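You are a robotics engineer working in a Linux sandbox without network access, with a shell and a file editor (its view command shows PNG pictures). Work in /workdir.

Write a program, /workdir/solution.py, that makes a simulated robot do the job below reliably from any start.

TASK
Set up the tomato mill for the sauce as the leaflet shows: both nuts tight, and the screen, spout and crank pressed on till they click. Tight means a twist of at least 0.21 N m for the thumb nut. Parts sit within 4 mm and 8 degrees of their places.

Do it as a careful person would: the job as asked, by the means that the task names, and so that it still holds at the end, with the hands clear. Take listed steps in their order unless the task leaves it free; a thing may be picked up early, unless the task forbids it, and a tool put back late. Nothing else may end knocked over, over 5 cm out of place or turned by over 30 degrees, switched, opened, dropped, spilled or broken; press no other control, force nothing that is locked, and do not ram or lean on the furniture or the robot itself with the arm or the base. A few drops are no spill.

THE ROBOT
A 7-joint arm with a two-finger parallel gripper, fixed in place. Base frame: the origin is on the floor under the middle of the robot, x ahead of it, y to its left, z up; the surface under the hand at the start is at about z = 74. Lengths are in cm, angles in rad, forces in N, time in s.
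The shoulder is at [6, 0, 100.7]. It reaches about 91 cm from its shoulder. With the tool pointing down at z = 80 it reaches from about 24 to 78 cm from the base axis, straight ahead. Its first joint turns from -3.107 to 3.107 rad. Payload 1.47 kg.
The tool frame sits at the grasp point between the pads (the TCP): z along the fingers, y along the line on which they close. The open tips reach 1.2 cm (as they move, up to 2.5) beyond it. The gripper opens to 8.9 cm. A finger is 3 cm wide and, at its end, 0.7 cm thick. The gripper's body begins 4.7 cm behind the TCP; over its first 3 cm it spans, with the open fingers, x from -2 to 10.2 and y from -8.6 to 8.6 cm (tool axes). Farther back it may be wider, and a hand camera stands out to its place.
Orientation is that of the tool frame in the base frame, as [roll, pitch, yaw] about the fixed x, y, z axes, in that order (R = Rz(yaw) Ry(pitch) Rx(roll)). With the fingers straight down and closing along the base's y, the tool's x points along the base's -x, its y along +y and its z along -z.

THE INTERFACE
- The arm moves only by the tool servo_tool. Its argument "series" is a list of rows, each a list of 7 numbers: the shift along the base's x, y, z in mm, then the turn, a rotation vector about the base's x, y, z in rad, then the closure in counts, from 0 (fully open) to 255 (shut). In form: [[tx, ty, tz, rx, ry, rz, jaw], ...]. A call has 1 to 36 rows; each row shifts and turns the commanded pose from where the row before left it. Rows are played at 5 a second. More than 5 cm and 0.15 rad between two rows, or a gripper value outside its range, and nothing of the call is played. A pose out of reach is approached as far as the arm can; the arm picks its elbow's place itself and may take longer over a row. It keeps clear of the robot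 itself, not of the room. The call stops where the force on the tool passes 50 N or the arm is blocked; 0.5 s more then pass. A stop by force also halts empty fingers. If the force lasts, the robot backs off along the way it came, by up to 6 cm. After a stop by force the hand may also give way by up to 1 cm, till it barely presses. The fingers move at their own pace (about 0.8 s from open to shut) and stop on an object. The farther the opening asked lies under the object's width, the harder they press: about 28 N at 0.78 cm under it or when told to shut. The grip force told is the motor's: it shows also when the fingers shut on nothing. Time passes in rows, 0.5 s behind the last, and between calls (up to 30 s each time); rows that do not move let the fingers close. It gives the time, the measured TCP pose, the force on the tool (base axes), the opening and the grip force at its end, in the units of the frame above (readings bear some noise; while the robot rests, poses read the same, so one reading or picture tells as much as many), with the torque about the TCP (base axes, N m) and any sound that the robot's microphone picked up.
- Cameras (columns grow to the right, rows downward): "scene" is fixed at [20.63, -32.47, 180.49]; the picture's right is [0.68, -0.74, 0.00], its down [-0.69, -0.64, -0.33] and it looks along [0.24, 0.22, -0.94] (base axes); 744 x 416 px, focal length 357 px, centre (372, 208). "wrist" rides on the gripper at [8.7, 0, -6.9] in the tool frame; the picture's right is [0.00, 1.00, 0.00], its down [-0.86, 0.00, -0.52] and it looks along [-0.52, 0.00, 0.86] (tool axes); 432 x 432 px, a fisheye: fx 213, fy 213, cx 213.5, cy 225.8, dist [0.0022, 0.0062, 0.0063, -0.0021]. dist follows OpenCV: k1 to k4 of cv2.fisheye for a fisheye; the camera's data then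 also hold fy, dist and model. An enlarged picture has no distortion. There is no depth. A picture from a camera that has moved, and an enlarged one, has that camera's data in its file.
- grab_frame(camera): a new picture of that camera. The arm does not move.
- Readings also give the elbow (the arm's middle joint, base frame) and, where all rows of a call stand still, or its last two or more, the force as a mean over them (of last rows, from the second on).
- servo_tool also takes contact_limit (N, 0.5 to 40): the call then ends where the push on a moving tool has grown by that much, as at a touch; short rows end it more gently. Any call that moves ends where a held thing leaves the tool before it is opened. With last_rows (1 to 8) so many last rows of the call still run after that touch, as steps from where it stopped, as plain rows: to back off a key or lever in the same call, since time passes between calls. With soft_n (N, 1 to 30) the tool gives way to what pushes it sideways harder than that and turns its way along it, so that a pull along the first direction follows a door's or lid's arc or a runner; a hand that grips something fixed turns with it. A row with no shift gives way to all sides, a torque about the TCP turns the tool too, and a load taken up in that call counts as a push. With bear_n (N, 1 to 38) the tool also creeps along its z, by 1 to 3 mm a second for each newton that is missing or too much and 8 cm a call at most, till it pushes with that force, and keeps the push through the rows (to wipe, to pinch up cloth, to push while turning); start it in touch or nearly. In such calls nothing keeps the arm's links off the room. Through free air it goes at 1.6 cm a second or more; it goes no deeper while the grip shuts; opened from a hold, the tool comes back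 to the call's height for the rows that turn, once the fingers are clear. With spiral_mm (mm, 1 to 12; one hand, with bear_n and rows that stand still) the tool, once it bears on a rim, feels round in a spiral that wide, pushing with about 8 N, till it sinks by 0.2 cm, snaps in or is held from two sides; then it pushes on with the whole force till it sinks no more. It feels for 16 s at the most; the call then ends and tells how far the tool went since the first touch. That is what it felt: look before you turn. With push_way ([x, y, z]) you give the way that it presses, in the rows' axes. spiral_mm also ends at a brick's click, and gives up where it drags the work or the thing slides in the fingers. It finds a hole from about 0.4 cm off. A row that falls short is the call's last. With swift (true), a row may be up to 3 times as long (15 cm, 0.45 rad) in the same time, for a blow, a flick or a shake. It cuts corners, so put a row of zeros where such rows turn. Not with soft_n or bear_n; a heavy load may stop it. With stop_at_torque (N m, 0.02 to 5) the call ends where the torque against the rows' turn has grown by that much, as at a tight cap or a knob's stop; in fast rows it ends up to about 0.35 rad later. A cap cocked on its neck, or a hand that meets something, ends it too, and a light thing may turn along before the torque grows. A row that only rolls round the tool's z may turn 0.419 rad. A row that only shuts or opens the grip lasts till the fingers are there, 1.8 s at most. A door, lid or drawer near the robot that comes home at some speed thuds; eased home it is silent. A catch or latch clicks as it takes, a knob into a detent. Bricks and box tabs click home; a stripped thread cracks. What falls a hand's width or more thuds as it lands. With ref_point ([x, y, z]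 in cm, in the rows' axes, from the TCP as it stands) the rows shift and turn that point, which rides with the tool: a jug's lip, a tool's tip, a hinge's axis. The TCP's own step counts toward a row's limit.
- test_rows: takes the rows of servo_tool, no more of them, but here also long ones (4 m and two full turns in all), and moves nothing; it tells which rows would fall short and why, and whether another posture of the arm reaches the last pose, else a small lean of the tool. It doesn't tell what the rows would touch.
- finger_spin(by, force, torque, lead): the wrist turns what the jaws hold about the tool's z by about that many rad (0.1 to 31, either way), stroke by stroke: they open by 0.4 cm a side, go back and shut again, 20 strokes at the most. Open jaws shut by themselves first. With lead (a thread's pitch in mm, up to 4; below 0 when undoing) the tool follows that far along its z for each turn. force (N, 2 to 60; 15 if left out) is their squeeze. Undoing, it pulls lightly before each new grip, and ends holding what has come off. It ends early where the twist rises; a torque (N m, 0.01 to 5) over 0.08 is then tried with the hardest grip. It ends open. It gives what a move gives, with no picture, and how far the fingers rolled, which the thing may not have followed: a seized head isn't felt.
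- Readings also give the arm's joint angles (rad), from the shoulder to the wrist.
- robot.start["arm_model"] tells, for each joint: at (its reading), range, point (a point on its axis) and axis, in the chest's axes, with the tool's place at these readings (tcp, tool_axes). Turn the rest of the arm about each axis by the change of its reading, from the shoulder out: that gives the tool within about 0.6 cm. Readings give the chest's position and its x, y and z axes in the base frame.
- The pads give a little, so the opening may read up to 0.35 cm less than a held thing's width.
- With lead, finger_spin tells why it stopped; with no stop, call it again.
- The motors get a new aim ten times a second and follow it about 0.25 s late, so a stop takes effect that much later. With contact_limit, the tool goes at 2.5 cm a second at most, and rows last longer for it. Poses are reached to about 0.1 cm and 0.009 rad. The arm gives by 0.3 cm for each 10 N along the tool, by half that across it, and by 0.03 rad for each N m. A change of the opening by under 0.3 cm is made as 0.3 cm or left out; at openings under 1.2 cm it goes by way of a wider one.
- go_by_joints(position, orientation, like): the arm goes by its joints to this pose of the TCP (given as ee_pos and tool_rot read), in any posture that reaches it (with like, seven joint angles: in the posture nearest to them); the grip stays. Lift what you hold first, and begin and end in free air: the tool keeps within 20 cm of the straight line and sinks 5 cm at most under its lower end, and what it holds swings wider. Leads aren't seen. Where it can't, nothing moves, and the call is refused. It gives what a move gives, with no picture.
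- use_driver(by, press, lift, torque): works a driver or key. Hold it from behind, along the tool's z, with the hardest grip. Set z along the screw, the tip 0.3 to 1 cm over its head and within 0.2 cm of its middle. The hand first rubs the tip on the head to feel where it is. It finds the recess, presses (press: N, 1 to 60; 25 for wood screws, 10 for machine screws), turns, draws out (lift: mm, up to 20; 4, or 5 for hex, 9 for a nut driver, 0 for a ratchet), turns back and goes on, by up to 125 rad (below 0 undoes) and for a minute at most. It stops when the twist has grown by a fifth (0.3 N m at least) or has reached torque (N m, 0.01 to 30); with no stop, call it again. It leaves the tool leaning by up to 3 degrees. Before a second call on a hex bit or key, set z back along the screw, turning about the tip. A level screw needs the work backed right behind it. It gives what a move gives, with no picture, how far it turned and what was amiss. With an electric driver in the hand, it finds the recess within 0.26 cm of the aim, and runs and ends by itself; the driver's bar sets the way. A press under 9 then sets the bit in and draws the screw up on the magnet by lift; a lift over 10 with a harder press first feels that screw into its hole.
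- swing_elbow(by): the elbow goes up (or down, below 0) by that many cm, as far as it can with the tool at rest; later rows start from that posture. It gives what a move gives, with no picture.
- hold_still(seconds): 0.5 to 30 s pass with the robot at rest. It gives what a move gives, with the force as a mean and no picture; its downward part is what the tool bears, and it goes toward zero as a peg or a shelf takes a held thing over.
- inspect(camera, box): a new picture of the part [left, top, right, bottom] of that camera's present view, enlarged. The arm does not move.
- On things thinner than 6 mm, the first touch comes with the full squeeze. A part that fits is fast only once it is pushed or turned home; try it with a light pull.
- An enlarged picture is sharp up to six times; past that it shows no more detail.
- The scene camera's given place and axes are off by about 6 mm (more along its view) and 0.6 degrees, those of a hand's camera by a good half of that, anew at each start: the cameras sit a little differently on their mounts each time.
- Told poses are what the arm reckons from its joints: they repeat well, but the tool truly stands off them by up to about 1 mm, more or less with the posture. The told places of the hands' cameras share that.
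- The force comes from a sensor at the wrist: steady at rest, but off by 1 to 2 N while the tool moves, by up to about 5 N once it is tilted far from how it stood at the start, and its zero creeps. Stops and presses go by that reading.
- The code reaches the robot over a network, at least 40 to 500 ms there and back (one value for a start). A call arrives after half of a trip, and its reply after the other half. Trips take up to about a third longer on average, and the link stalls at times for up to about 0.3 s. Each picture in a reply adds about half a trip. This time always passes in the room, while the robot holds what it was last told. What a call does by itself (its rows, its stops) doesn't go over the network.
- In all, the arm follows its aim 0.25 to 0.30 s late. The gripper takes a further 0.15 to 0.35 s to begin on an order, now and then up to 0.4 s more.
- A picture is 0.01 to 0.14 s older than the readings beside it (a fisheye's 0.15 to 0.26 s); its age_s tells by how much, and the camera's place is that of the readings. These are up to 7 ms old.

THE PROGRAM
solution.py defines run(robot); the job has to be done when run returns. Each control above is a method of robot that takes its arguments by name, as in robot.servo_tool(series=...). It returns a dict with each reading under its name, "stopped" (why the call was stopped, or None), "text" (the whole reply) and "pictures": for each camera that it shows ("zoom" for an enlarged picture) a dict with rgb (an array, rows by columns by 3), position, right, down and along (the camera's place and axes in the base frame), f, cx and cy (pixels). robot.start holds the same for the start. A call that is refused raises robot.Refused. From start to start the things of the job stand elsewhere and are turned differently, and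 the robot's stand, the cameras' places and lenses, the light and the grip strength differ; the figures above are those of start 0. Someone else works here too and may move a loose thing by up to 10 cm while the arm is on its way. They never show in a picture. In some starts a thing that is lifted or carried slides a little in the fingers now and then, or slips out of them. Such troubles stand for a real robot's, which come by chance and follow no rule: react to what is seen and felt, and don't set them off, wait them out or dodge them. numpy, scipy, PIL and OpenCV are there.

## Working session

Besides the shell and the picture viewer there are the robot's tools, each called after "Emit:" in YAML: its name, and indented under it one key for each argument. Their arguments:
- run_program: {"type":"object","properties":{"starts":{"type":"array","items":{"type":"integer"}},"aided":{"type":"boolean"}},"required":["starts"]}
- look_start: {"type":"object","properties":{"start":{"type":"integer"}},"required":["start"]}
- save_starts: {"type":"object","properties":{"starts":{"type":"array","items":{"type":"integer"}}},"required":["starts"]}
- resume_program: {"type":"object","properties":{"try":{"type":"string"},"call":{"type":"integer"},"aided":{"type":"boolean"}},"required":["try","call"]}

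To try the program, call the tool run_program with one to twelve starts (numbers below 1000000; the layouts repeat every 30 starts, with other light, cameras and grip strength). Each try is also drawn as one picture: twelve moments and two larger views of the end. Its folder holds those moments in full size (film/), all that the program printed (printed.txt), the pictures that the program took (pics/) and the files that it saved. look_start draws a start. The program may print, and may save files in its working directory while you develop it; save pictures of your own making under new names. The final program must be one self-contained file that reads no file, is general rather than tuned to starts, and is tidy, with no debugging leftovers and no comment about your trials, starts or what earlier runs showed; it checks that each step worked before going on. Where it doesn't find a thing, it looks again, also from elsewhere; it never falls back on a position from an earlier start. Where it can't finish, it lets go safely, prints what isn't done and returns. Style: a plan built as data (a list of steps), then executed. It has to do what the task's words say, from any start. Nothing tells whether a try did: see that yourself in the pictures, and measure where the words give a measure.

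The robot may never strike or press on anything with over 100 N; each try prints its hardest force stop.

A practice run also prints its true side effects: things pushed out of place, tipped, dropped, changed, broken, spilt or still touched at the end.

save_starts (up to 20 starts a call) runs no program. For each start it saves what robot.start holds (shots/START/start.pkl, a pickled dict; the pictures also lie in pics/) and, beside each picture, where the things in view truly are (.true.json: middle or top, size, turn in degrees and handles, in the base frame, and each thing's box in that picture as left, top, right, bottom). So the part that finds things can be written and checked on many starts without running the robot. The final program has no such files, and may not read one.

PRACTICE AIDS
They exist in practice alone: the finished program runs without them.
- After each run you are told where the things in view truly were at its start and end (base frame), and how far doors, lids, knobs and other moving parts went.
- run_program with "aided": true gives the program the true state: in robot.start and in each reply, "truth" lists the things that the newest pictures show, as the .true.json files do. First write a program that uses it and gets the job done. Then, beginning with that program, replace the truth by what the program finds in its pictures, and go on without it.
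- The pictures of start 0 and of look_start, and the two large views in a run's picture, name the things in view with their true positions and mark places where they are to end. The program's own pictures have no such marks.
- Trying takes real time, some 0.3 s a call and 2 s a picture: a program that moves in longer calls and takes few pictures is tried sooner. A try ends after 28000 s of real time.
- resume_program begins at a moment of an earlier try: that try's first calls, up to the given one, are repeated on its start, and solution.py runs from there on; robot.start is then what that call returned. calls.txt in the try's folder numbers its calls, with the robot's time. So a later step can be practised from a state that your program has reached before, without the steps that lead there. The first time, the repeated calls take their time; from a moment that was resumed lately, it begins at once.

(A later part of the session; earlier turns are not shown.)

```bash
cd /workdir; wc -l dev/src/*; cat dev/build.py
```

```text
   18 dev/src/0_head.py
  200 dev/src/1_geom.py
  137 dev/src/2_models.py
  332 dev/src/3_see.py
  166 dev/src/4_arm.py
  142 dev/src/5_bench.py
  135 dev/src/6_survey.py
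  100 dev/src/7_grip.py
  631 dev/src/8_work.py
  128 dev/src/9_dbg.py
 1989 total
import glob,sys,re
def source(final=False,extra=None):
    t='\n\n'.join(open(f).read().rstrip('\n')+'\n' for f in sorted(glob.glob('/workdir/dev/src/[0-8]*.py')))
    if final: return ''.join(l for l in t.splitlines(True) if '#DBG' not in l)
    for f in sorted(glob.glob('/workdir/dev/src/9*.py')): t+='\n\n'+open(f).read()
    if extra: t+='\n\n'+open(extra).read()
    return t
def nodebug(): return source(final=True)
if __name__=='__main__':
    a=sys.argv[1:]
    t=source(final='final' in a,extra=next((x for x in a if x.endswith('.py')),None))
    compile(t,'solution.py','exec'); open('/workdir/solution.py','w').write(t); open("/workdir/dev/sol.py","w").write(source())
```

```bash
cd /workdir/dev; cat src/0_head.py src/1_geom.py src/4_arm.py
```

```text
"""Sets up the tomato mill as its leaflet shows.

Every part is found by matching a model of its edges to pictures from the hand camera, gripped,
measured again in the fingers, brought to its seat under a force limit and checked there.
Lengths are in cm, angles in rad, forces in N. A pose is a 4 x 4 matrix.
"""
from contextlib import suppress
from copy import copy
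from dataclasses import dataclass
from itertools import compress, islice, product

import cv2
import numpy as np
from scipy.spatial import Delaunay, cKDTree
from scipy.spatial.transform import Rotation

EX, EY, EZ = np.eye(3)
TABLE = 74.0
# ---------------------------------------------------------------- geometry

def unit(v):
    v = np.asarray(v, float)
    return v / np.linalg.norm(v, axis=-1, keepdims=True)


def cross(a, b):
    return np.array([a[1] * b[2] - a[2] * b[1], a[2] * b[0] - a[0] * b[2], a[0] * b[1] - a[1] * b[0]])


def across(axis):
    u = unit(cross(axis, (0.3, 0.5, 0.8)))
    return u, cross(axis, u)


def turn(vector):
    return cv2.Rodrigues(np.array(vector, float))[0]


def turn_of(matrix):
    return Rotation.from_matrix(matrix).as_rotvec()


def squared(axes):
    """The rotation that has three rounded axes for its columns."""
    return Rotation.from_matrix(np.transpose(axes)).as_matrix()


def wrap(angle):
    return (angle + np.pi) % (2 * np.pi) - np.pi


def frame(place=(0, 0, 0), axes=None):
    pose = np.eye(4)
    pose[:3, 3] = place
    if axes is not None:
        pose[:3, :3] = axes
    return pose


def upright(x, y, z, yaw=0.0):
    return frame((x, y, z), turn(EZ * yaw))


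def inverse(pose):
    return frame(-pose[:3, :3].T @ pose[:3, 3], pose[:3, :3].T)


def carry(pose, points):
    return np.asarray(points, float) @ pose[:3, :3].T + pose[:3, 3]


def shifted(pose, shift):
    return frame(pose[:3, 3] + shift, pose[:3, :3])


def heading(pose):
    return np.arctan2(pose[1, 0], pose[0, 0])


def apart(a, b):
    """The level distance between two points."""
    return np.hypot(a[0] - b[0], a[1] - b[1])


def angle_between(pose, other):
    return np.linalg.norm(turn_of(pose[:3, :3] @ other[:3, :3].T))


def twist(step):
    return frame(step[:3], turn(step[3:]))


def twist_of(pose):
    return np.r_[pose[:3, 3], turn_of(pose[:3, :3])]


class Shape:
    """A body of turned surfaces and blocks, which knows the edges that it shows to an eye."""

    def __init__(self):
        self.cones, self.blocks, self.rims, self.flanks, self.bars, self.curves = [], [], [], [], [], []

    def lathe(self, origin, axis, profile):
        """Profile rows: (along, radius, marks); 'o' draws the circle, '-' the flank to the next row."""
        origin, axis = np.array(origin, float), np.array(axis, float)
        for i, (t, r, marks) in enumerate(profile):
            if "o" in marks:
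                self.rims.append((origin + t * axis, axis, r))
            if i + 1 < len(profile):
                cone = (origin, axis, t, r, *profile[i + 1][:2])
                self.cones.append(cone)
                if "-" in marks:
                    self.flanks.append(cone)
        return self

    def block(self, low, high, faces=""):
        """Faces whose borders are drawn: X, Y, Z for the high side, x, y, z for the low one."""
        ends = np.array([low, high], float)
        self.blocks.append(ends)
        for face in faces:
            k = "xyz".index(face.lower())
            corners = np.empty((4, 3))
            corners[:, k] = ends[int(face.isupper()), k]
            corners[:, (k + 1) % 3] = ends[[0, 1, 1, 0], (k + 1) % 3]
            corners[:, (k + 2) % 3] = ends[[0, 0, 1, 1], (k + 2) % 3]
            self.bars += [(corners[i], corners[i - 1]) for i in range(4)]
        return self

    @property
    def length(self):
        """Of all its edges together."""
        return (sum(2 * np.pi * r for _, _, r in self.rims) + sum(2 * abs(cone[4] - cone[2]) for cone in self.flanks)
                + sum(np.linalg.norm(b - a) for a, b in self.bars) + sum(length for _, length in self.curves))

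    def skin(self, gap=0.4):
        """Points all over the surface."""
        def steps(a, b):
            return np.linspace(a, b, int(abs(b - a) / gap) + 2)

        points = []
        for origin, axis, t0, r0, t1, r1 in self.cones:
            u, v = across(axis)
            for s in np.linspace(0, 1, int(np.hypot(t1 - t0, r1 - r0) / gap) + 2):
                r = r0 + s * (r1 - r0)
                a = np.linspace(0, 2 * np.pi, int(2 * np.pi * r / gap) + 3)[1:, None]
                points.append(origin + (t0 + s * (t1 - t0)) * axis + r * (np.cos(a) * u + np.sin(a) * v))
        for low, high in self.blocks:
            grid = np.stack(np.meshgrid(*map(steps, low, high)), -1).reshape(-1, 3)
            points.append(grid[((grid == low) | (grid == high)).any(1)])
        return np.vstack(points)

    def edges(self, eye, gap):
        """Points on the edges that the body itself leaves in view, and their tangents."""
        points, tangents, nudges = [], [], []

        def spread(length, least):
            count = max(least, int(length / gap))
            return (np.arange(count)[:, None] + 0.5) / count

        def line(a, b, nudge):
            s = spread(np.linalg.norm(b - a), 2)
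            points.append(a + s * (b - a))
            tangents.append(unit(b - a) + 0 * s)
            nudges.append(nudge + 0 * s)

        for centre, axis, r in self.rims:
            u, v = across(axis)
            a = 2 * np.pi * spread(2 * np.pi * r, 10)
            points.append(centre + r * (np.cos(a) * u + np.sin(a) * v))
            tangents.append(np.cos(a) * v - np.sin(a) * u)
            nudges.append(0 * points[-1])
        for origin, axis, t0, r0, t1, r1 in self.flanks:
            height = (eye - origin) @ axis
            out = eye - origin - height * axis
            away = np.linalg.norm(out) + 1e-6
            cos = (r0 + (r1 - r0) / (t1 - t0) * (height - t0)) / away
            for side in (-1, 1):
                c = np.clip(cos, -1, 1)
                radial = (c * out + side * np.sqrt(1 - c * c) * cross(axis, out)) / away
                nudge = radial * (0.04 if abs(cos) < 1 else -0.3)
                line(origin + t0 * axis + r0 * radial, origin + t1 * axis + r1 * radial, nudge)
        for a, b in self.bars:
            line(a, b, np.zeros(3))
        for curve, length in self.curves:
            s = spread(length, 12)[:, 0]
            points.append(curve(s))
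            tangents.append(unit(curve(s + 1e-4) - points[-1]))
            nudges.append(0 * points[-1])
        points, tangents = np.vstack(points), np.vstack(tangents)
        seen = ~self.hides(points + np.vstack(nudges), eye)
        return points[seen], tangents[seen]

    def hides(self, points, eye, margin=0.0):
        """Which of the points this body hides from the eye."""
        far = np.linalg.norm(eye - points, axis=1)
        way = (eye - points) / far[:, None]
        hidden = np.zeros(len(points), bool)
        with np.errstate(divide="ignore", invalid="ignore"):
            for low, high in self.blocks:
                a, b = (low - margin - points) / way, (high + margin - points) / way
                enter, leave = np.minimum(a, b).max(1), np.maximum(a, b).min(1)
                hidden |= (leave - np.maximum(enter, 0) > 0.03) & (enter < far)
            for origin, axis, t0, r0, t1, r1 in self.cones:
                h, dh = (points - origin) @ axis, way @ axis
                p, d = points - origin - np.outer(h, axis), way - np.outer(dh, axis)
                if abs(t1 - t0) < 1e-6:
                    s = (t0 - h) / dh
                    r = np.linalg.norm(p + s[:, None] * d, axis=1)
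                    hidden |= (s > 0.03) & (s < far) & (r > min(r0, r1)) & (r < max(r0, r1) + margin)
                    continue
                slope = (r1 - r0) / (t1 - t0)
                r, dr = r0 + margin + slope * (h - t0), slope * dh
                a, b, c = (d * d).sum(1) - dr * dr, (p * d).sum(1) - r * dr, (p * p).sum(1) - r * r
                root = np.sqrt(b * b - a * c)
                for s in ((-b - root) / a, (root - b) / a):
                    t = h + s * dh
                    hidden |= (s > 0.03) & (s < far) & (t > min(t0, t1)) & (t < max(t0, t1))
        return hidden
# ---------------------------------------------------------------- the arm

class Trouble(Exception):
    """Something did not go as planned, maybe with a certain part."""

    def __init__(self, words, part=None):
        super().__init__(words)
        self.part = part


class Chain:
    """The arm's kinematics, for choosing postures and for seeing ahead where the tool will pass."""

    def __init__(self, start):
        model = start["arm_model"]
        chest = frame(start["chest position"], squared(start["chest axes"]))
        self.zero = np.array(model["at"])
        self.low, self.high = np.transpose(model["range"])
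        self.points = carry(chest, model["point"])
        self.axes = unit(model["axis"]) @ chest[:3, :3].T
        self.tool = chest @ frame(model["tcp"], squared(model["tool_axes"]))
        self.shoulder, elbow, wrist, flange = self.points[[1, 3, 5, 6]]
        self.hand = (self.tool[:3, 3] - wrist) @ self.axes[6]
        self.reach = np.linalg.norm([elbow - self.shoulder, wrist - elbow, cross(flange - wrist, self.axes[6])], axis=1).sum()

    def forward(self, joints):
        """The tool's pose, and a point and the direction of each joint's axis."""
        axes, place, lines = np.eye(3), np.zeros(3), []
        for point, axis, angle in zip(self.points, self.axes, joints - self.zero):
            lines.append((axes @ point + place, axes @ axis))
            axes = axes @ turn(axis * angle)
            place = lines[-1][0] - axes @ point
        return (frame(place, axes) @ self.tool, *np.swapaxes(lines, 0, 1))

    def solve(self, goal, seed=None, swing=0.0):
        """A posture that reaches the goal with room to spare, or None. `swing` sets the elbow aside."""
        out = goal[:3, 3] - self.hand * goal[:3, 2] - self.shoulder
        if np.linalg.norm(out) > self.reach:
            return None
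        joints = np.array([np.arctan2(out[1], out[0]), 0, swing, 1.7, 0, 1.3, 0] if seed is None else seed, float)
        rest = swing if seed is None else seed[2]
        for i in range(40):
            pose, points, axes = self.forward(joints)
            error = np.r_[(goal[:3, 3] - pose[:3, 3]) / 30, cv2.Rodrigues(goal[:3, :3] @ pose[:3, :3].T)[0].ravel()]
            if i > 5 and np.linalg.norm(error) < 1e-3:
                joints[6] = wrap(joints[6])
                inside = ((joints > self.low + 0.15) & (joints < self.high - 0.15)).all()
                return joints if inside and joints[3] > 0.6 else None
            slopes = np.vstack([np.cross(axes, pose[:3, 3] - points).T / 30, axes.T])
            back = slopes.T @ np.linalg.inv(slopes @ slopes.T + 1e-3 * np.eye(6))
            wish = np.array([0, 0, rest - joints[2], 0, -0.2 * joints[4], 0, 0]) * (i < 8)
            step = back @ (error - slopes @ wish) + wish
            joints += step / max(1, abs(step[:6]).max() / 0.5)
            joints[:6] = np.clip(joints[:6], self.low[:6], self.high[:6])
        return None

    def follow(self, goals):
        """Postures for poses that the tool is to pass on short straight ways, or None."""
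        for swing in (0.0, 0.6, -0.6):
            postures = [self.solve(goals[0], swing=swing)]
            for goal in goals[1:]:
                if postures[-1] is not None:
                    postures.append(self.solve(goal, postures[-1]))
            if postures[-1] is not None and np.ptp(postures, axis=0).max() < 1.5:
                return postures
        return None


class Arm:
    """The robot's controls in terms of poses. `aim` is the commanded pose, `tool` the measured one."""

    def __init__(self, robot):
        self.robot, self.chain = robot, Chain(robot.start)
        self.counts, self.clicks = 0, 0
        self.aim = self.note(robot.start).copy()

    def note(self, reply):
        self.reply = reply
        self.tool = frame(reply["ee_pos"], Rotation.from_euler("xyz", reply["tool_rot"]).as_matrix())
        self.joints, self.width = np.array(reply["joint angles"]), reply["gripper_width"]
        self.force, self.torque = np.array(reply["force"]), np.array(reply["torque"])
        heard = "".join(line for line in reply["text"].splitlines() if line.startswith("heard"))
        self.clicks += heard.count("click") + heard.count("snap") - heard.count("pop")
        return self.tool

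    def play(self, rows, **limits):
        """Plays rows of (shift, turn) that all go one way; tells whether they ran to their end."""
        series = [[*map(float, 10 * row[:3]), *map(float, row[3:]), self.counts] for row in rows]
        self.note(self.robot.servo_tool(series=series, **limits))
        way = np.sum(rows, 0)
        if self.reply["stopped"] and "contact_limit" in limits:
            way = way * ((self.tool - self.aim)[:3, 3] @ way[:3]) / (way[:3] @ way[:3])
        self.aim = frame(self.aim[:3, 3] + way[:3], turn(way[3:]) @ self.aim[:3, :3])
        if set(limits) - {"contact_limit"} or (self.reply["stopped"] and not limits):
            self.aim = self.tool
        return not self.reply["stopped"]

    def line(self, goal, pace=2.0, **limits):
        """Goes straight to the goal, `pace` cm a row; tells whether it got there."""
        way = np.r_[goal[:3, 3] - self.aim[:3, 3], turn_of(goal[:3, :3] @ self.aim[:3, :3].T)]
        count = int(max(np.linalg.norm(way[:3]) / pace, np.linalg.norm(way[3:]) / 0.1)) + 1
        return all(self.play([way / count] * min(36, count - done), **limits) for done in range(0, count, 36))

    def set_jaws(self, width):
        """The opening for the next rows."""
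        self.counts = int(np.clip(round((WIDEST - width) / 0.035), 0, 255))

    def jaws(self, width):
        self.set_jaws(width)
        self.play([np.zeros(6)])

    def strokes(self, count, angle, opening, torque):
        """Opens, rolls back, shuts and rolls on, `count` times; tells whether the twist stayed under the limit."""
        series = []
        for width, rows, roll in ((opening, 3, -angle), (0, 4, angle)) * count:
            self.set_jaws(width)
            series += [[0.0] * 6 + [self.counts]] + [[0, 0, 0, *map(float, self.aim[:3, 2] * roll / rows), self.counts]] * rows
        self.note(self.robot.servo_tool(series=series, stop_at_torque=torque))
        if self.reply["stopped"]:
            self.aim = self.tool
        return not self.reply["stopped"]

    def swing(self, goal, posture):
        """Goes by the joints, in shorter legs where that is refused; tells whether it got there."""
        axes = goal[:3, :3]
        angles = np.arctan2(axes[2, 1], axes[2, 2]), -np.arcsin(np.clip(axes[2, 0], -1, 1)), heading(goal)
        try:
            self.note(self.robot.go_by_joints(position=goal[:3, 3].tolist(), orientation=list(map(float, angles)),
                                              like=posture.tolist()))
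        except self.robot.Refused:
            if abs(posture - self.joints).max() < 0.3:
                return self.line(goal)
            halfway = (self.joints + posture) / 2
            return self.swing(self.chain.forward(halfway)[0], halfway) and self.swing(goal, posture)
        self.aim = self.tool if self.reply["stopped"] else goal
        return not self.reply["stopped"]

    def rest(self):
        self.note(self.robot.hold_still(seconds=0.5))


class Camera:
    """The camera on the hand. Its place is reckoned from the tool's, so that eye and hand share their errors."""

    def __init__(self, arm):
        self.arm, first = arm, arm.robot.start["pictures"]["wrist"]
        self.mount = inverse(arm.tool) @ frame(first["position"], squared([first["right"], first["down"], first["along"]]))
        self.lens = self.developed(first)

    def developed(self, data):
        return Picture(data, self.arm.tool @ self.mount, (hand_shape(self.arm.width), self.arm.tool))

    def wide(self):
        return self.developed(self.arm.robot.grab_frame(camera="wrist")["pictures"]["wrist"])

    def zoom(self, points, margin=0.6):
        """A picture of the points and of `margin` cm round them, enlarged where that shows more."""
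        view = self.lens.taken_from(self.arm.tool @ self.mount)
        pixels = np.clip(view.project(points), 0, view.size)
        low, high = pixels.min(0), pixels.max(0)
        half = max((high - low).max() / 2 + margin * view.scale(points.mean(0)), view.size[0] / 12)
        if half > 0.33 * view.size[0]:
            return self.wide()
        middle = np.clip((low + high) / 2, half, view.size - half)
        box = [int(v) for v in (*(middle - half), *(middle + half))]
        return self.developed(self.arm.robot.inspect(camera="wrist", box=box)["pictures"]["zoom"])
```

```bash
cd /workdir/dev; cat src/2_models.py src/3_see.py
```

```text
# ---------------------------------------------------------------- the things
# Parts that go on the mill's axis have x along it, toward the bowls. The others have z up.

ORIGIN = (0, 0, 0)


def base_shape():
    shape = Shape().block((-4.97, -6.17, 0), (22.76, 6.17, 1.19), "Z").block((-2.29, -7.29, 8.4), (2.29, 7.29, 9.0), "Z")
    shape.lathe(ORIGIN, EZ, [(1.2, 3.05, ""), (1.45, 3.05, "o"), (2.4, 1.73, "-"), (8.4, 1.73, "")])
    for side in (-1, 1):
        shape.lathe((0, 5.8 * side, 0), EZ, [(9.0, 0.28, "-"), (10.97, 0.28, "o"), (10.97, 0, "")])
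        for x in (-3.8, 21.6):
            shape.lathe((x, 5.0 * side, 0), EZ, [(1.2, 0.39, ""), (1.5, 0.39, "o"), (1.5, 0, "")])
    for x, r in ((8.7, 4.28), (18.3, 2.56)):
        shape.lathe((x, 0, 0), EZ, [(1.2, r + 0.42, ""), (1.7, r + 0.42, ""), (1.7, r, ""), (1.21, r, "o")])
    return shape


def housing_shape():
    shape = Shape().block((-2.38, -7.39, -3.5), (2.38, 7.39, -2.92), "Z")
    for side in (-1, 1):
        shape.lathe((0, 5.8 * side, 0), EZ, [(-2.91, 0.38, "o")])
    shape.lathe(ORIGIN, EX, [(-4.4, 0.6, ""), (-6.2, 0.6, ""), (-6.2, 1.29, "o-"), (-4.4, 1.29, ""), (-4.4, 2.9, "o-"),
                             (4.0, 2.9, "o"), (4.0, 2.6, "o"), (3.6, 2.42, ""), (-3.2, 2.42, ""), (-3.2, 0.6, "")])
    return shape.lathe(ORIGIN, EZ, [(1.6, 2.4, "-"), (5.2, 2.4, "o"), (5.2, 2.11, "o"), (2.0, 2.11, "")])


def worm_shape():
    def flight(offset):
        def curve(s):
            t, a = 0.6 + 14.4 * s, 14.4 * np.pi * s
            r = np.interp(t, (7.24, 15.4), (2.33, 1.04))
            return np.column_stack([t + offset, r * np.cos(a), r * np.sin(a)])
        return curve, 80

    shape = Shape().lathe(ORIGIN, EX, [(-6.6, 0, ""), (-6.6, 0.4, "o"), (-6.45, 0.5, "-"), (0, 0.5, ""), (0, 2.33, "o"),
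                                       (0.3, 2.33, "o"), (0.3, 2.2, ""), (7.24, 2.2, ""), (15.4, 0.9, ""),
                                       (15.4, 0.84, "-"), (16.4, 0.61, "o"), (16.4, 0, "")])
    shape.curves += [flight(-0.13), flight(0.13)]
    return shape


def crank_shape():
    shape = Shape().block((-1.8, -0.7, -7.47), (-1.36, 0.7, -1.0), "yY")
    shape.lathe(ORIGIN, EX, [(-1.4, 0, ""), (-1.4, 0.55, ""), (-0.2, 0.55, ""), (0, 0.73, "o"), (0, 1.2, "o-"),
                             (-2.0, 1.2, "o"), (-2.0, 0, "")])
    return shape.lathe((0, 0, -7), EX, [(-1.8, 0.8, ""), (-2.4, 1.1, "-"), (-7.0, 1.1, ""), (-7.6, 0.8, "o"), (-7.6, 0, "")])


def pot_shape(r):
    return Shape().lathe(ORIGIN, EZ, [(0, 0, ""), (0, r - 0.52, "o-"), (1.6, r, "-"), (4.96, r, "o"), (4.96, r - 0.3, "o"),
                                      (1.6, r - 0.3, ""), (0.3, r - 0.8, ""), (0.3, 0, "")])


def holder_shape(length, breadth, cradles):
    shape = Shape().block((-length / 2, -breadth / 2, 0), (length / 2, breadth / 2, 0.65), "Z")
    for x, y, thick, wide, top in cradles:
        shape.block((x - thick / 2, y - wide / 2, 0.65), (x + thick / 2, y + wide / 2, top))
    return shape


SHAPES = {
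    "base": base_shape(),
    "housing": housing_shape(),
    "worm": worm_shape(),
    "crank": crank_shape(),
    "bowl": pot_shape(4.5),
    "cup": pot_shape(2.8),
    "screen": Shape().lathe(ORIGIN, EX, [(10.8, 1.1, ""), (1.5, 2.5, ""), (1.5, 2.95, ""), (0, 3.07, "o"), (0, 3.4, "o-"),
                                         (1.6, 3.4, "o"), (1.6, 2.77, "-"), (10.8, 1.4, "o-"), (12.4, 1.39, "o"),
                                         (12.4, 1.08, "o"), (10.8, 1.08, "")]),
    "spout": Shape().lathe(ORIGIN, EX, [(1.5, 1.0, ""), (1.5, 1.42, ""), (0, 1.53, "o"), (0, 1.8, "o"), (0.3, 1.8, "o-"),
                                        (0.9, 1.8, "o-"), (4.2, 1.8, "o"), (4.2, 1.0, ""), (1.5, 1.0, "")]),
    "bush": Shape().lathe(ORIGIN, EX, [(-0.55, 0.58, ""), (-0.75, 0.74, "o"), (-0.75, 1.1, "o-"), (0.75, 1.1, "o"),
                                       (0.75, 0.74, "o"), (0.55, 0.58, ""), (-0.55, 0.58, "")]),
    "hopper": Shape().lathe(ORIGIN, EZ, [(0, 1.68, "o"), (0, 2.0, ""), (1.6, 2.0, ""), (1.6, 2.6, ""), (5.55, 6.0, "o-"),
                                         (7.4, 6.0, "o"), (7.4, 5.64, "o"), (5.6, 5.64, ""), (1.8, 2.3, ""),
                                         (1.8, 1.68, "o"), (0, 1.68, "")]),
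    "pusher": Shape().lathe(ORIGIN, EZ, [(0, 0, ""), (0, 1.43, "o-"), (2.4, 1.43, ""), (2.4, 2.1, "o"), (3.0, 2.1, "o"),
                                         (3.0, 1.19, "-"), (10.3, 1.22, ""), (10.82, 0.9, "o"), (10.82, 0, "")]),
    "nut": Shape().lathe(ORIGIN, EZ, [(0, 0.33, ""), (0, 1.2, ""), (0.5, 1.2, ""), (0.5, 1.3, ""), (1.6, 1.3, ""),
                                      (2.0, 1.2, "o"), (2.0, 0.325, "o"), (0, 0.33, "")]),
    "rack": holder_shape(25, 15.9, [(-9.4, 4.55, 0.8, 1.8, 4.72), (0.6, 4.55, 0.8, 5.1, 3.75), (-10.7, -3.95, 0.8, 6.6, 3.2),
                                    (0.1, -3.95, 0.8, 3.3, 4.25), (5.2, -3.95, 0.8, 4.1, 4.03), (8.2, -3.95, 0.8, 4.1, 4.03)]),
    "rest": holder_shape(17, 10, [(6.2, 0, 1.2, 2.8, 2.4), (0.6, 3.5, 1.2, 3.0, 2.4), (-1.6, -3.5, 0.9, 2.8, 2.4),
                                  (-5.2, -3.5, 0.9, 2.8, 2.4)]),
    "leaflet": Shape().block((-21, 0, -0.2), (21, 30.5, 0), "Z"),
}
SKINS = {kind: shape.skin(1.0 if kind == "leaflet" else 0.4) for kind, shape in SHAPES.items()}
LEAFLET = frame((7, 21, 0), turn(EX * 1.055))

# Where parts lie on their holders.
CRADLED = {
    "rack": {"worm": frame((-5.4, 4.55, 4.98), turn(EX * 2.17)), "screen": frame((-11.5, -3.95, 5.1), turn(EY * 0.012)),
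             "spout": frame((4.6, -3.95, 5.0))},
    "rest": {"crank": frame((1.4, 3.5, 3.05), turn(EX * -1.56)), "bush": frame((6.2, 0, 2.98))},
}


# ---------------------------------------------------------------- the hand

WIDEST, FINGER_BREADTH = 8.88, 3.0


def tip_reach(width):
    """How far the fingertips stand beyond the TCP; they swing on links."""
    return np.sqrt(5.5 ** 2 - (width / 2 - 0.89) ** 2) - 3.0


def hand_shape(width):
    tip, half = tip_reach(width), width / 2
    shape = Shape().block((-2, -5.3, -10), (2, 5.3, -4.7)).block((-4.5, -5.3, -24), (4.5, 5.3, -10))
    shape.block((-5.2, -1.7, -10.8), (-2, 1.7, -6.8))
    for side in (-1, 1):
        for x, inner, outer, back, front in ((1.5, 0, 0.75, 4.0, 0), (0.9, 0.3, 1.4, 4.0, 1.2), (0.9, 0.3, 2.3, 5.5, 2.8),
                                             (1.1, 0.3, 3.5, 7.5, 4.5), (1.1, 0, 4.6, 11, 6.5)):
            ys = sorted((side * (half + inner), side * (half + outer)))
            shape.block((-x, ys[0], tip - back), (x, ys[1], tip - front))
    return shape


CAMERA_BLOCKS = [np.array([(7.0, -1.8, -10.5), (10.6, 1.8, -5.8)]), np.array([(2, -1.8, -14), (12.5, 1.8, -7.7)])]


def hand_room(tool, width, cloud, most=3.0):
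    """The least distance from the hand and its camera to the points or the table."""
    blocks = np.array(hand_shape(width).blocks + CAMERA_BLOCKS)
    middle, half = blocks.mean(1), (blocks[:, 1] - blocks[:, 0]) / 2
    room = (carry(tool, middle)[:, 2] - half @ abs(tool[2, :3])).min() - TABLE
    points = carry(inverse(tool), cloud)
    points = points[((points > blocks[:, 0].min(0) - most) & (points < blocks[:, 1].max(0) + most)).all(1)]
    for m, h in zip(middle, half):
        out = abs(points - m) - h
        out = out[out.max(1) < most]
        if len(out):
            room = min(room, (np.linalg.norm(np.maximum(out, 0), axis=1) + np.minimum(out.max(1), 0)).min())
    return min(room, most)
# ---------------------------------------------------------------- seeing

class Picture:
    """A picture with its camera's pose; `hand` is the hand's shape and pose."""

    def __init__(self, data, pose, hand):
        self.rgb = data["rgb"].astype(np.float32)
        self.pose = pose
        self.dist = data.get("dist") if data.get("model") == "fisheye" else None
        self.focus = np.array([data["f"], data.get("fy", data["f"])])
        self.centre = np.array([data["cx"], data["cy"]]) - 0.4 * (self.dist is not None)
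        self.size = np.array(self.rgb.shape[1::-1])
        self.hand = hand
        self.cache = {}

    @property
    def eye(self):
        return self.pose[:3, 3]

    def project(self, points):
        """Pixels of points in the base frame; those behind the camera land far outside."""
        local = (points - self.eye) @ self.pose[:3, :3]
        flat = local[..., :2] / np.maximum(local[..., 2:], 1e-3)
        if self.dist is not None:
            r = np.maximum(np.linalg.norm(flat, axis=-1, keepdims=True), 1e-9)
            angle = np.arctan(r)
            flat = flat / r * angle * np.polyval([*self.dist[::-1], 1], angle ** 2)
        return flat * self.focus + self.centre

    def taken_from(self, pose):
        other = copy(self)
        other.pose = pose
        return other

    def holds(self, pixels, margin=3):
        return ((pixels > margin) & (pixels < self.size - 1 - margin)).all(-1)

    def shows(self, points):
        """Whole pixels (rows, columns) of far points, and which of them are in view beside the hand."""
        if "free" not in self.cache:
            free = np.ones(self.rgb.shape[:2], np.uint8)
            shape, tool = self.hand
            for low, high in shape.blocks:
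                corners = carry(tool, list(product(*np.linspace(low - 0.1, high + 0.1, 5).T)))
                corners = corners[(corners - self.eye) @ self.pose[:3, 2] > 1]
                if len(corners):
                    cv2.fillConvexPoly(free, cv2.convexHull(self.project(corners).astype(np.int32)), 0)
            v, u = np.indices(free.shape)
            lit = self.dist is None or np.hypot(u - self.centre[0], v - self.centre[1]) < 1.1 * self.focus[0]
            self.cache["free"] = (free > 0) & lit
        pixels = self.project(points)
        inside = self.holds(pixels)
        u, v = np.moveaxis(np.round(pixels * inside[..., None]).astype(int), -1, 0)
        return v, u, inside & self.cache["free"][v, u]

    def scale(self, point):
        """Pixels to the cm near that point."""
        u, v = across(unit(point - self.eye))
        a, b = self.project(point + 0.01 * np.array([u, v])) - self.project(point)
        return 100 * np.sqrt(abs(a[0] * b[1] - a[1] * b[0]))

    def blurred(self, sigma):
        key = "blur", round(max(sigma, 0.7) * 3) / 3
        if key not in self.cache:
            self.cache[key] = cv2.GaussianBlur(self.rgb, (0, 0), key[1])
        return self.cache[key]

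    def edge_map(self, sigma):
        """For eight directions, how surely an edge runs across that direction near each pixel."""
        key = "edges", round(2 * np.log2(max(sigma, 0.7))) / 2
        if key not in self.cache:
            sigma = 2 ** key[1]
            image = self.blurred(0.6 * sigma)
            gx, gy = (cv2.Sobel(image, -1, *d, ksize=1) * max(1, 0.5 * sigma) / 2 for d in ((1, 0), (0, 1)))
            light = image.mean(2) + 25
            maps = np.array([contrast(gx * np.cos(a) + gy * np.sin(a)) / light for a in np.arange(8) * np.pi / 8])
            maps = sureness(np.maximum(maps - 1.5 * np.roll(maps, 4, 0), 0)).astype(np.float32)
            self.cache[key] = np.array([cv2.GaussianBlur(m, (0, 0), 0.5 * sigma) - 0.6 * cv2.GaussianBlur(m, (0, 0), 4 * sigma)
                                        for m in maps])
        return self.cache[key]

    def outline(self, bodies, gap, screens=(), hand=True):
        """The edge points of (kind, pose) bodies that nothing hides, and their normals in the picture."""
        points, tangents = [], []
        for body in bodies:
            kind, pose = body
            p, t = SHAPES[kind].edges(carry(inverse(pose), self.eye), gap)
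            p, t = carry(pose, p), t @ pose[:3, :3].T
            covers = [(SHAPES[other[0]], other[1], 0.0) for other in (*bodies, *screens) if other is not body]
            seen = np.ones(len(p), bool)
            for shape, place, margin in covers + [(*self.hand, 0.1)] * hand:
                back = inverse(place)
                seen[seen] = ~shape.hides(carry(back, p[seen]), carry(back, self.eye), margin)
            points.append(p[seen])
            tangents.append(t[seen])
        points, tangents = np.vstack(points), np.vstack(tangents)
        along = unit(self.project(points + 0.01 * tangents) - self.project(points) + 1e-9)
        return points, along[:, ::-1] * (-1, 1)

    def edge_offsets(self, pixels, normals, reach):
        """The four strongest edges along each normal: how far off they lie and how sure they are."""
        image = self.blurred(reach / 12)
        steps = np.arange(-np.ceil(reach) - 1, np.ceil(reach) + 1.1, 0.5)
        strip = 0
        for side in (-2, 0, 2):
            at = ((pixels + side * normals[:, ::-1] * (1, -1))[:, None] + steps[:, None] * normals[:, None]).astype(np.float32)
            strip = strip + cv2.remap(image, at, None, cv2.INTER_LINEAR, borderMode=cv2.BORDER_REPLICATE) / 3
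        slope = contrast(strip[:, 2:] - strip[:, :-2])
        before, here, after = slope[:, :-2], slope[:, 1:-1], slope[:, 2:]
        peak = (here > before) & (here >= after)
        offsets = steps[2:-2] + peak * 0.25 * (after - before) / np.maximum(2 * here - before - after, 1e-6)
        strength = peak * here / (strip[:, 2:-2].mean(2) + 25)
        best = np.argsort(-strength, 1)[:, :4]
        return np.take_along_axis(offsets, best, 1), sureness(np.take_along_axis(strength, best, 1))


def contrast(change):
    """The size of a change of colour, with hue counting more than brightness."""
    grey = change.mean(-1)
    return np.sqrt(grey ** 2 + 6 * ((change - grey[..., None]) ** 2).mean(-1))


def sureness(strength):
    return strength ** 2 / (strength ** 2 + 0.04 ** 2)


@dataclass
class Match:
    """A fitted pose, the share of its edges that were met, and the camera's correction."""
    pose: np.ndarray
    share: float
    fix: np.ndarray


def share_of(match):
    return match.share


def fit(members, pose, pictures, slack, pivot=None, reaches=(0.3, 0.15, 0.08), screens=(), camera_slack=(0,) * 6):
    """Moves a rigid group of (kind, pose in the group) until its edges lie on those of the pictures.

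    `slack` tells how far it may shift along and turn about the axes of `pivot`; with `camera_slack`
    the camera's mounting is fitted too.
    """
    pivot = frame(pose[:3, 3]) if pivot is None else pivot
    slack = np.r_[slack, camera_slack]
    free = np.flatnonzero(slack)
    x, share = np.zeros(12), 0.0

    def motion(values):
        return pivot @ twist(values[:6]) @ inverse(pivot)

    for reach in reaches:
        rows, offsets, weights, widths, trust = [], [], [], [], []
        bodies = [(kind, motion(x) @ pose @ place) for kind, place in members]
        for picture in pictures:
            view = picture.taken_from(picture.pose @ twist(x[6:]))
            scale = view.scale(pivot[:3, 3])
            points, normals = view.outline(bodies, max(5 / scale, 0.1), screens)
            pixels = view.project(points)
            inside = view.holds(pixels)
            if inside.sum() < 8:
                continue
            points, normals, pixels = carry(inverse(motion(x)), points[inside]), normals[inside], pixels[inside]
            nudged = [picture.taken_from(picture.pose @ twist(near[6:])).project(carry(motion(near), points))
                      for near in x + 1e-3 * np.eye(12)[free]]
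            rows.append(((nudged - pixels) * normals).sum(2).T / 1e-3)
            width = np.clip(reach * scale, 2.5, 30)
            o, w = view.edge_offsets(pixels, normals, width)
            offsets.append(o)
            weights.append(w)
            widths.append(np.full((len(o), 1), width))
            trust.append(np.full((len(o), 1), min(1.0, 16 / len(o)) / max(0.5, 0.02 * scale) ** 2))
        if not rows:
            return Match(pose, 0.0, np.eye(4))
        rows, offsets, weights, widths, trust = map(np.vstack, (rows, offsets, weights, widths, trust))
        step, prior = np.zeros(len(free)), 1 / slack[free] ** 2
        for narrow in (0.6, 0.5, 0.4, 0.3, 0.3, 0.25):
            sigma = np.maximum(widths * narrow, 0.9)
            belief = weights * np.exp(-0.5 * ((offsets - (rows @ step)[:, None]) / sigma) ** 2)
            share = belief.max(1).mean()
            belief *= trust / (belief.sum(1, keepdims=True) + 0.15)
            step = np.linalg.solve(rows.T @ (rows * belief.sum(1, keepdims=True)) + np.diag(prior),
                                   rows.T @ (belief * offsets).sum(1) - prior * x[free])
        x[free] += step
    return Match(motion(x) @ pose, share, twist(x[6:]))


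def scan(members, poses, shifts, pictures, grain, screens=(), count=90):
    """Edge scores, rows for the poses of a group and columns for shifts of them."""
    scores = np.zeros((len(poses), len(shifts)))
    middle = shifts.mean(0)
    length = sum(SHAPES[kind].length for kind, _ in members)
    for i, pose in enumerate(poses):
        total, seen = 0.0, 0.0
        bodies = [(kind, shifted(pose, middle) @ place) for kind, place in members]
        for picture in pictures:
            points, normals = picture.outline(bodies, length / count / 1.6, screens, hand=False)
            bins = np.round(np.arctan2(normals[:, 1], normals[:, 0]) * 8 / np.pi).astype(int) % 8
            v, u, inside = picture.shows(points + (shifts - middle)[:, None])
            total = total + (picture.edge_map(grain * picture.scale(bodies[0][1][:3, 3]))[bins, v, u] * inside).sum(1)
            seen = seen + inside.sum(1)
        scores[i] = total / np.maximum(seen, 0.5 * count)
    return scores


def patch(centre, radius, step):
    """Level shifts on a grid that fill a disc."""
    line = np.arange(-(radius // step), radius // step + 1) * step
    grid = np.stack(np.meshgrid(line, line, [0.0]), -1).reshape(-1, 3)
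    return grid[np.linalg.norm(grid, axis=1) <= radius + 1e-6] + (centre[0], centre[1], 0)


def spun(pose, angle, about=None):
    """The pose turned round the vertical through its origin or through that point."""
    pivot = frame(pose[:3, 3] if about is None else about)
    return pivot @ upright(0, 0, 0, angle) @ inverse(pivot) @ pose


def tints(picture):
    """Log brightness, red over green and green over blue, all measured against the table top."""
    if "tints" not in picture.cache:
        log = np.log(picture.blurred(1.0) + 6)
        values = np.dstack([log.mean(2), log[..., 0] - log[..., 1], log[..., 1] - log[..., 2]])
        top = patch(picture.eye, 45, 1.5) + TABLE * EZ
        v, u, inside = picture.shows(top[np.hypot(top[:, 0], top[:, 1]) > 42])
        sample = values[v[inside], u[inside]] if inside.sum() > 30 else values.reshape(-1, 3)
        warm = sample[:, 1] + sample[:, 2]
        picture.cache["tints"] = values - np.median(sample[(warm >= np.percentile(warm, 40)) & (warm <= np.percentile(warm, 85))], 0)
    return picture.cache["tints"]


TINTS = {
    "white": lambda light, red, yellow: (light > 0.0) & (red + yellow < -0.25),
    "grey": lambda light, red, yellow: (light > -0.7) & (red + yellow < -0.2),
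    "black": lambda light, red, yellow: (light < -0.15) & (red + yellow < -0.2),
    "steel": lambda light, red, yellow: red + yellow < -0.2,
    "brass": lambda light, red, yellow: yellow - red > 0.25,
    "beech": lambda light, red, yellow: (light > -0.1) & (red < -0.02) & (yellow > -0.2),
    "red": lambda light, red, yellow: red > 0.3,
}


def tinted(pictures, points, tint):
    """For each point, the share of its views that show the tint."""
    hits, views = 0.0, 0.0
    for picture in pictures:
        v, u, inside = picture.shows(points)
        hits = hits + (TINTS[tint](*np.moveaxis(tints(picture)[v, u], -1, 0)) & inside)
        views = views + inside
    return hits / np.maximum(views, 1)


def ring(r, z, count=6):
    a = np.arange(count) * 2 * np.pi / count
    return np.column_stack([r * np.cos(a), r * np.sin(a), np.full(count, z)])


def spine(axis, first, last):
    return np.outer(np.linspace(first, last, 5), axis)


def lying(near, far, axis=EX):
    """The pose of a turned part that rests on two (along, radius) points of its profile."""
    along, radius = np.add(near, far) / 2
    slope = np.arctan2(near[1] - far[1], far[0] - near[0])
    return frame(axes=turn(EY * slope)) @ frame((-along, 0, radius), turn(cross(axis, EX) * np.pi / 2))


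@dataclass
class Look:
    """A way for a thing to rest on the table, and how to search for it: by its tint at some of its points,
    with that grain and in so many headings."""
    rest: np.ndarray
    tint: str
    spots: np.ndarray
    grain: float
    yaws: int = 1


STANDING = np.eye(4)
X_UP, X_DOWN = turn(EY * -np.pi / 2), turn(EY * np.pi / 2)
# The usual way comes first.
LOOKS = {
    "base": [Look(frame((-9, 0, 0)), "white", np.array([(x, y, 1.2) for x in (8, 13, 19) for y in (-4, 0, 4)]), 0.7, 90)],
    "housing": [Look(frame((0, 0, 3.5)), "grey", np.array([(x, y, -2.9) for x in (-1.5, 1.5) for y in (-6.6, -5, 5, 6.6)]), 0.4, 60)],
    "rack": [Look(STANDING, "red", np.array([(x, 4.55, 5.5) for x in (-4, -2, 0, 2, 4, 6)]), 0.6, 90),
             Look(STANDING, "beech", np.array([(x, y, 0.65) for x in (-11, -4, 4, 11) for y in (1, 7)]), 0.6, 90)],
    "rest": [Look(STANDING, "beech", np.array([(-7, 3, 0.65), (-4, 3, 0.65), (-4, 0.5, 0.65), (4, 3, 0.65), (4, -3, 0.65),
                                               (7, -3, 0.65), (7, 3, 0.65)]), 0.5, 72)],
    "bowl": [Look(STANDING, "grey", ring(2.0, 4.9), 0.3)],
    "cup": [Look(STANDING, "grey", ring(1.2, 4.9), 0.25), Look(lying((1.6, 2.8), (4.96, 2.8), EZ), "steel", spine(EZ, 1, 4), 0.3, 36)],
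    "hopper": [Look(STANDING, "white", ring(4.0, 7.0), 0.3), Look(lying((0, 2), (5.55, 6), EZ), "steel", ring(3.0, 5.0), 0.4, 48)],
    "pusher": [Look(STANDING, "beech", np.vstack([ring(1.6, 3.0), ring(0.4, 10.8, 3)]), 0.25),
               Look(lying((3, 2.1), (10.3, 1.22), EZ), "beech", spine(EZ, 1, 10), 0.3, 60)],
    "nut": [Look(STANDING, "black", ring(0.8, 2.0), 0.2), Look(lying((0.5, 1.28), (1.6, 1.28), EZ), "black", ring(0.6, 1.0), 0.2, 24)],
    "worm": [Look(lying((0, 2.33), (8, 2.33)), "red", spine(EX, 1, 14), 0.4, 72)],
    "screen": [Look(lying((1.6, 3.4), (12.4, 1.39)), "steel", spine(EX, 1, 11), 0.35, 60)],
    "spout": [Look(lying((0, 1.8), (4.2, 1.8)), "white", spine(EX, 1.3, 3.8), 0.25, 36),
              Look(frame(axes=X_UP), "steel", ring(1.3, 4.2) @ X_UP, 0.25),
              Look(frame((0, 0, 4.2), X_DOWN), "steel", ring(1.3, -0.5) @ X_DOWN, 0.25)],
    "bush": [Look(lying((-0.75, 1.1), (0.75, 1.1)), "brass", spine(EX, -0.5, 0.5), 0.2, 18),
             Look(frame((0, 0, 0.75), X_DOWN), "brass", ring(0.85, 0.75) @ X_DOWN, 0.2)],
    "crank": [Look(frame((3, 3.5, 1.2), turn(EX * -1.556)), "steel", spine(EX, -1.7, -0.3), 0.3, 60)],
}


def seek(look, members, centre, radius, allowed, pictures, most=4):
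    """The best distinct poses, with their scores, for a thing that rests at an allowed place round the centre."""
    step, middle = 1.1 * look.grain, inverse(look.rest)[:3, 3]
    line = np.arange(-(radius // step), radius // step + 1) * step
    grid = np.stack(np.meshgrid(line + centre[0], line + centre[1], [0.0], indexing="ij"), -1)[:, :, 0]
    open_ground, heights = allowed(grid), carry(look.rest, look.spots)[:, 2].round(1)
    layers = {z: tinted(pictures, grid + (TABLE + z) * EZ, look.tint) for z in set(heights)}
    tiles = np.add.outer(1000 * (np.arange(len(line)) // 22), np.arange(len(line)) // 22)
    leads = []
    for yaw in np.arange(look.yaws) * 2 * np.pi / look.yaws:
        stand = upright(0, 0, TABLE, yaw) @ look.rest
        offsets = np.round(carry(stand, look.spots)[:, :2] / step).astype(int)
        colour = open_ground * np.mean([np.roll(layers[z], -offset, (0, 1)) for z, offset in zip(heights, offsets)], 0)
        good = colour > 0.4
        leads += [(colour[chosen], stand, grid[chosen]) for chosen in (good & (tiles == tile) for tile in np.unique(tiles[good]))]
    found = []
    for colour, stand, places in leads:
        scores = scan(members, [stand], places, pictures, look.grain)[0] * (0.5 + 0.5 * colour)
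        found.append((scores.max(), shifted(stand, places[scores.argmax()])))
    best = []
    for score, pose in sorted(found, key=lambda item: -item[0]):
        if len(best) < most and all(apart(carry(pose, middle), carry(other, middle)) > 2 or angle_between(pose, other) > 0.5
                                    for _, other in best):
            best.append((score, pose))
    return best
```

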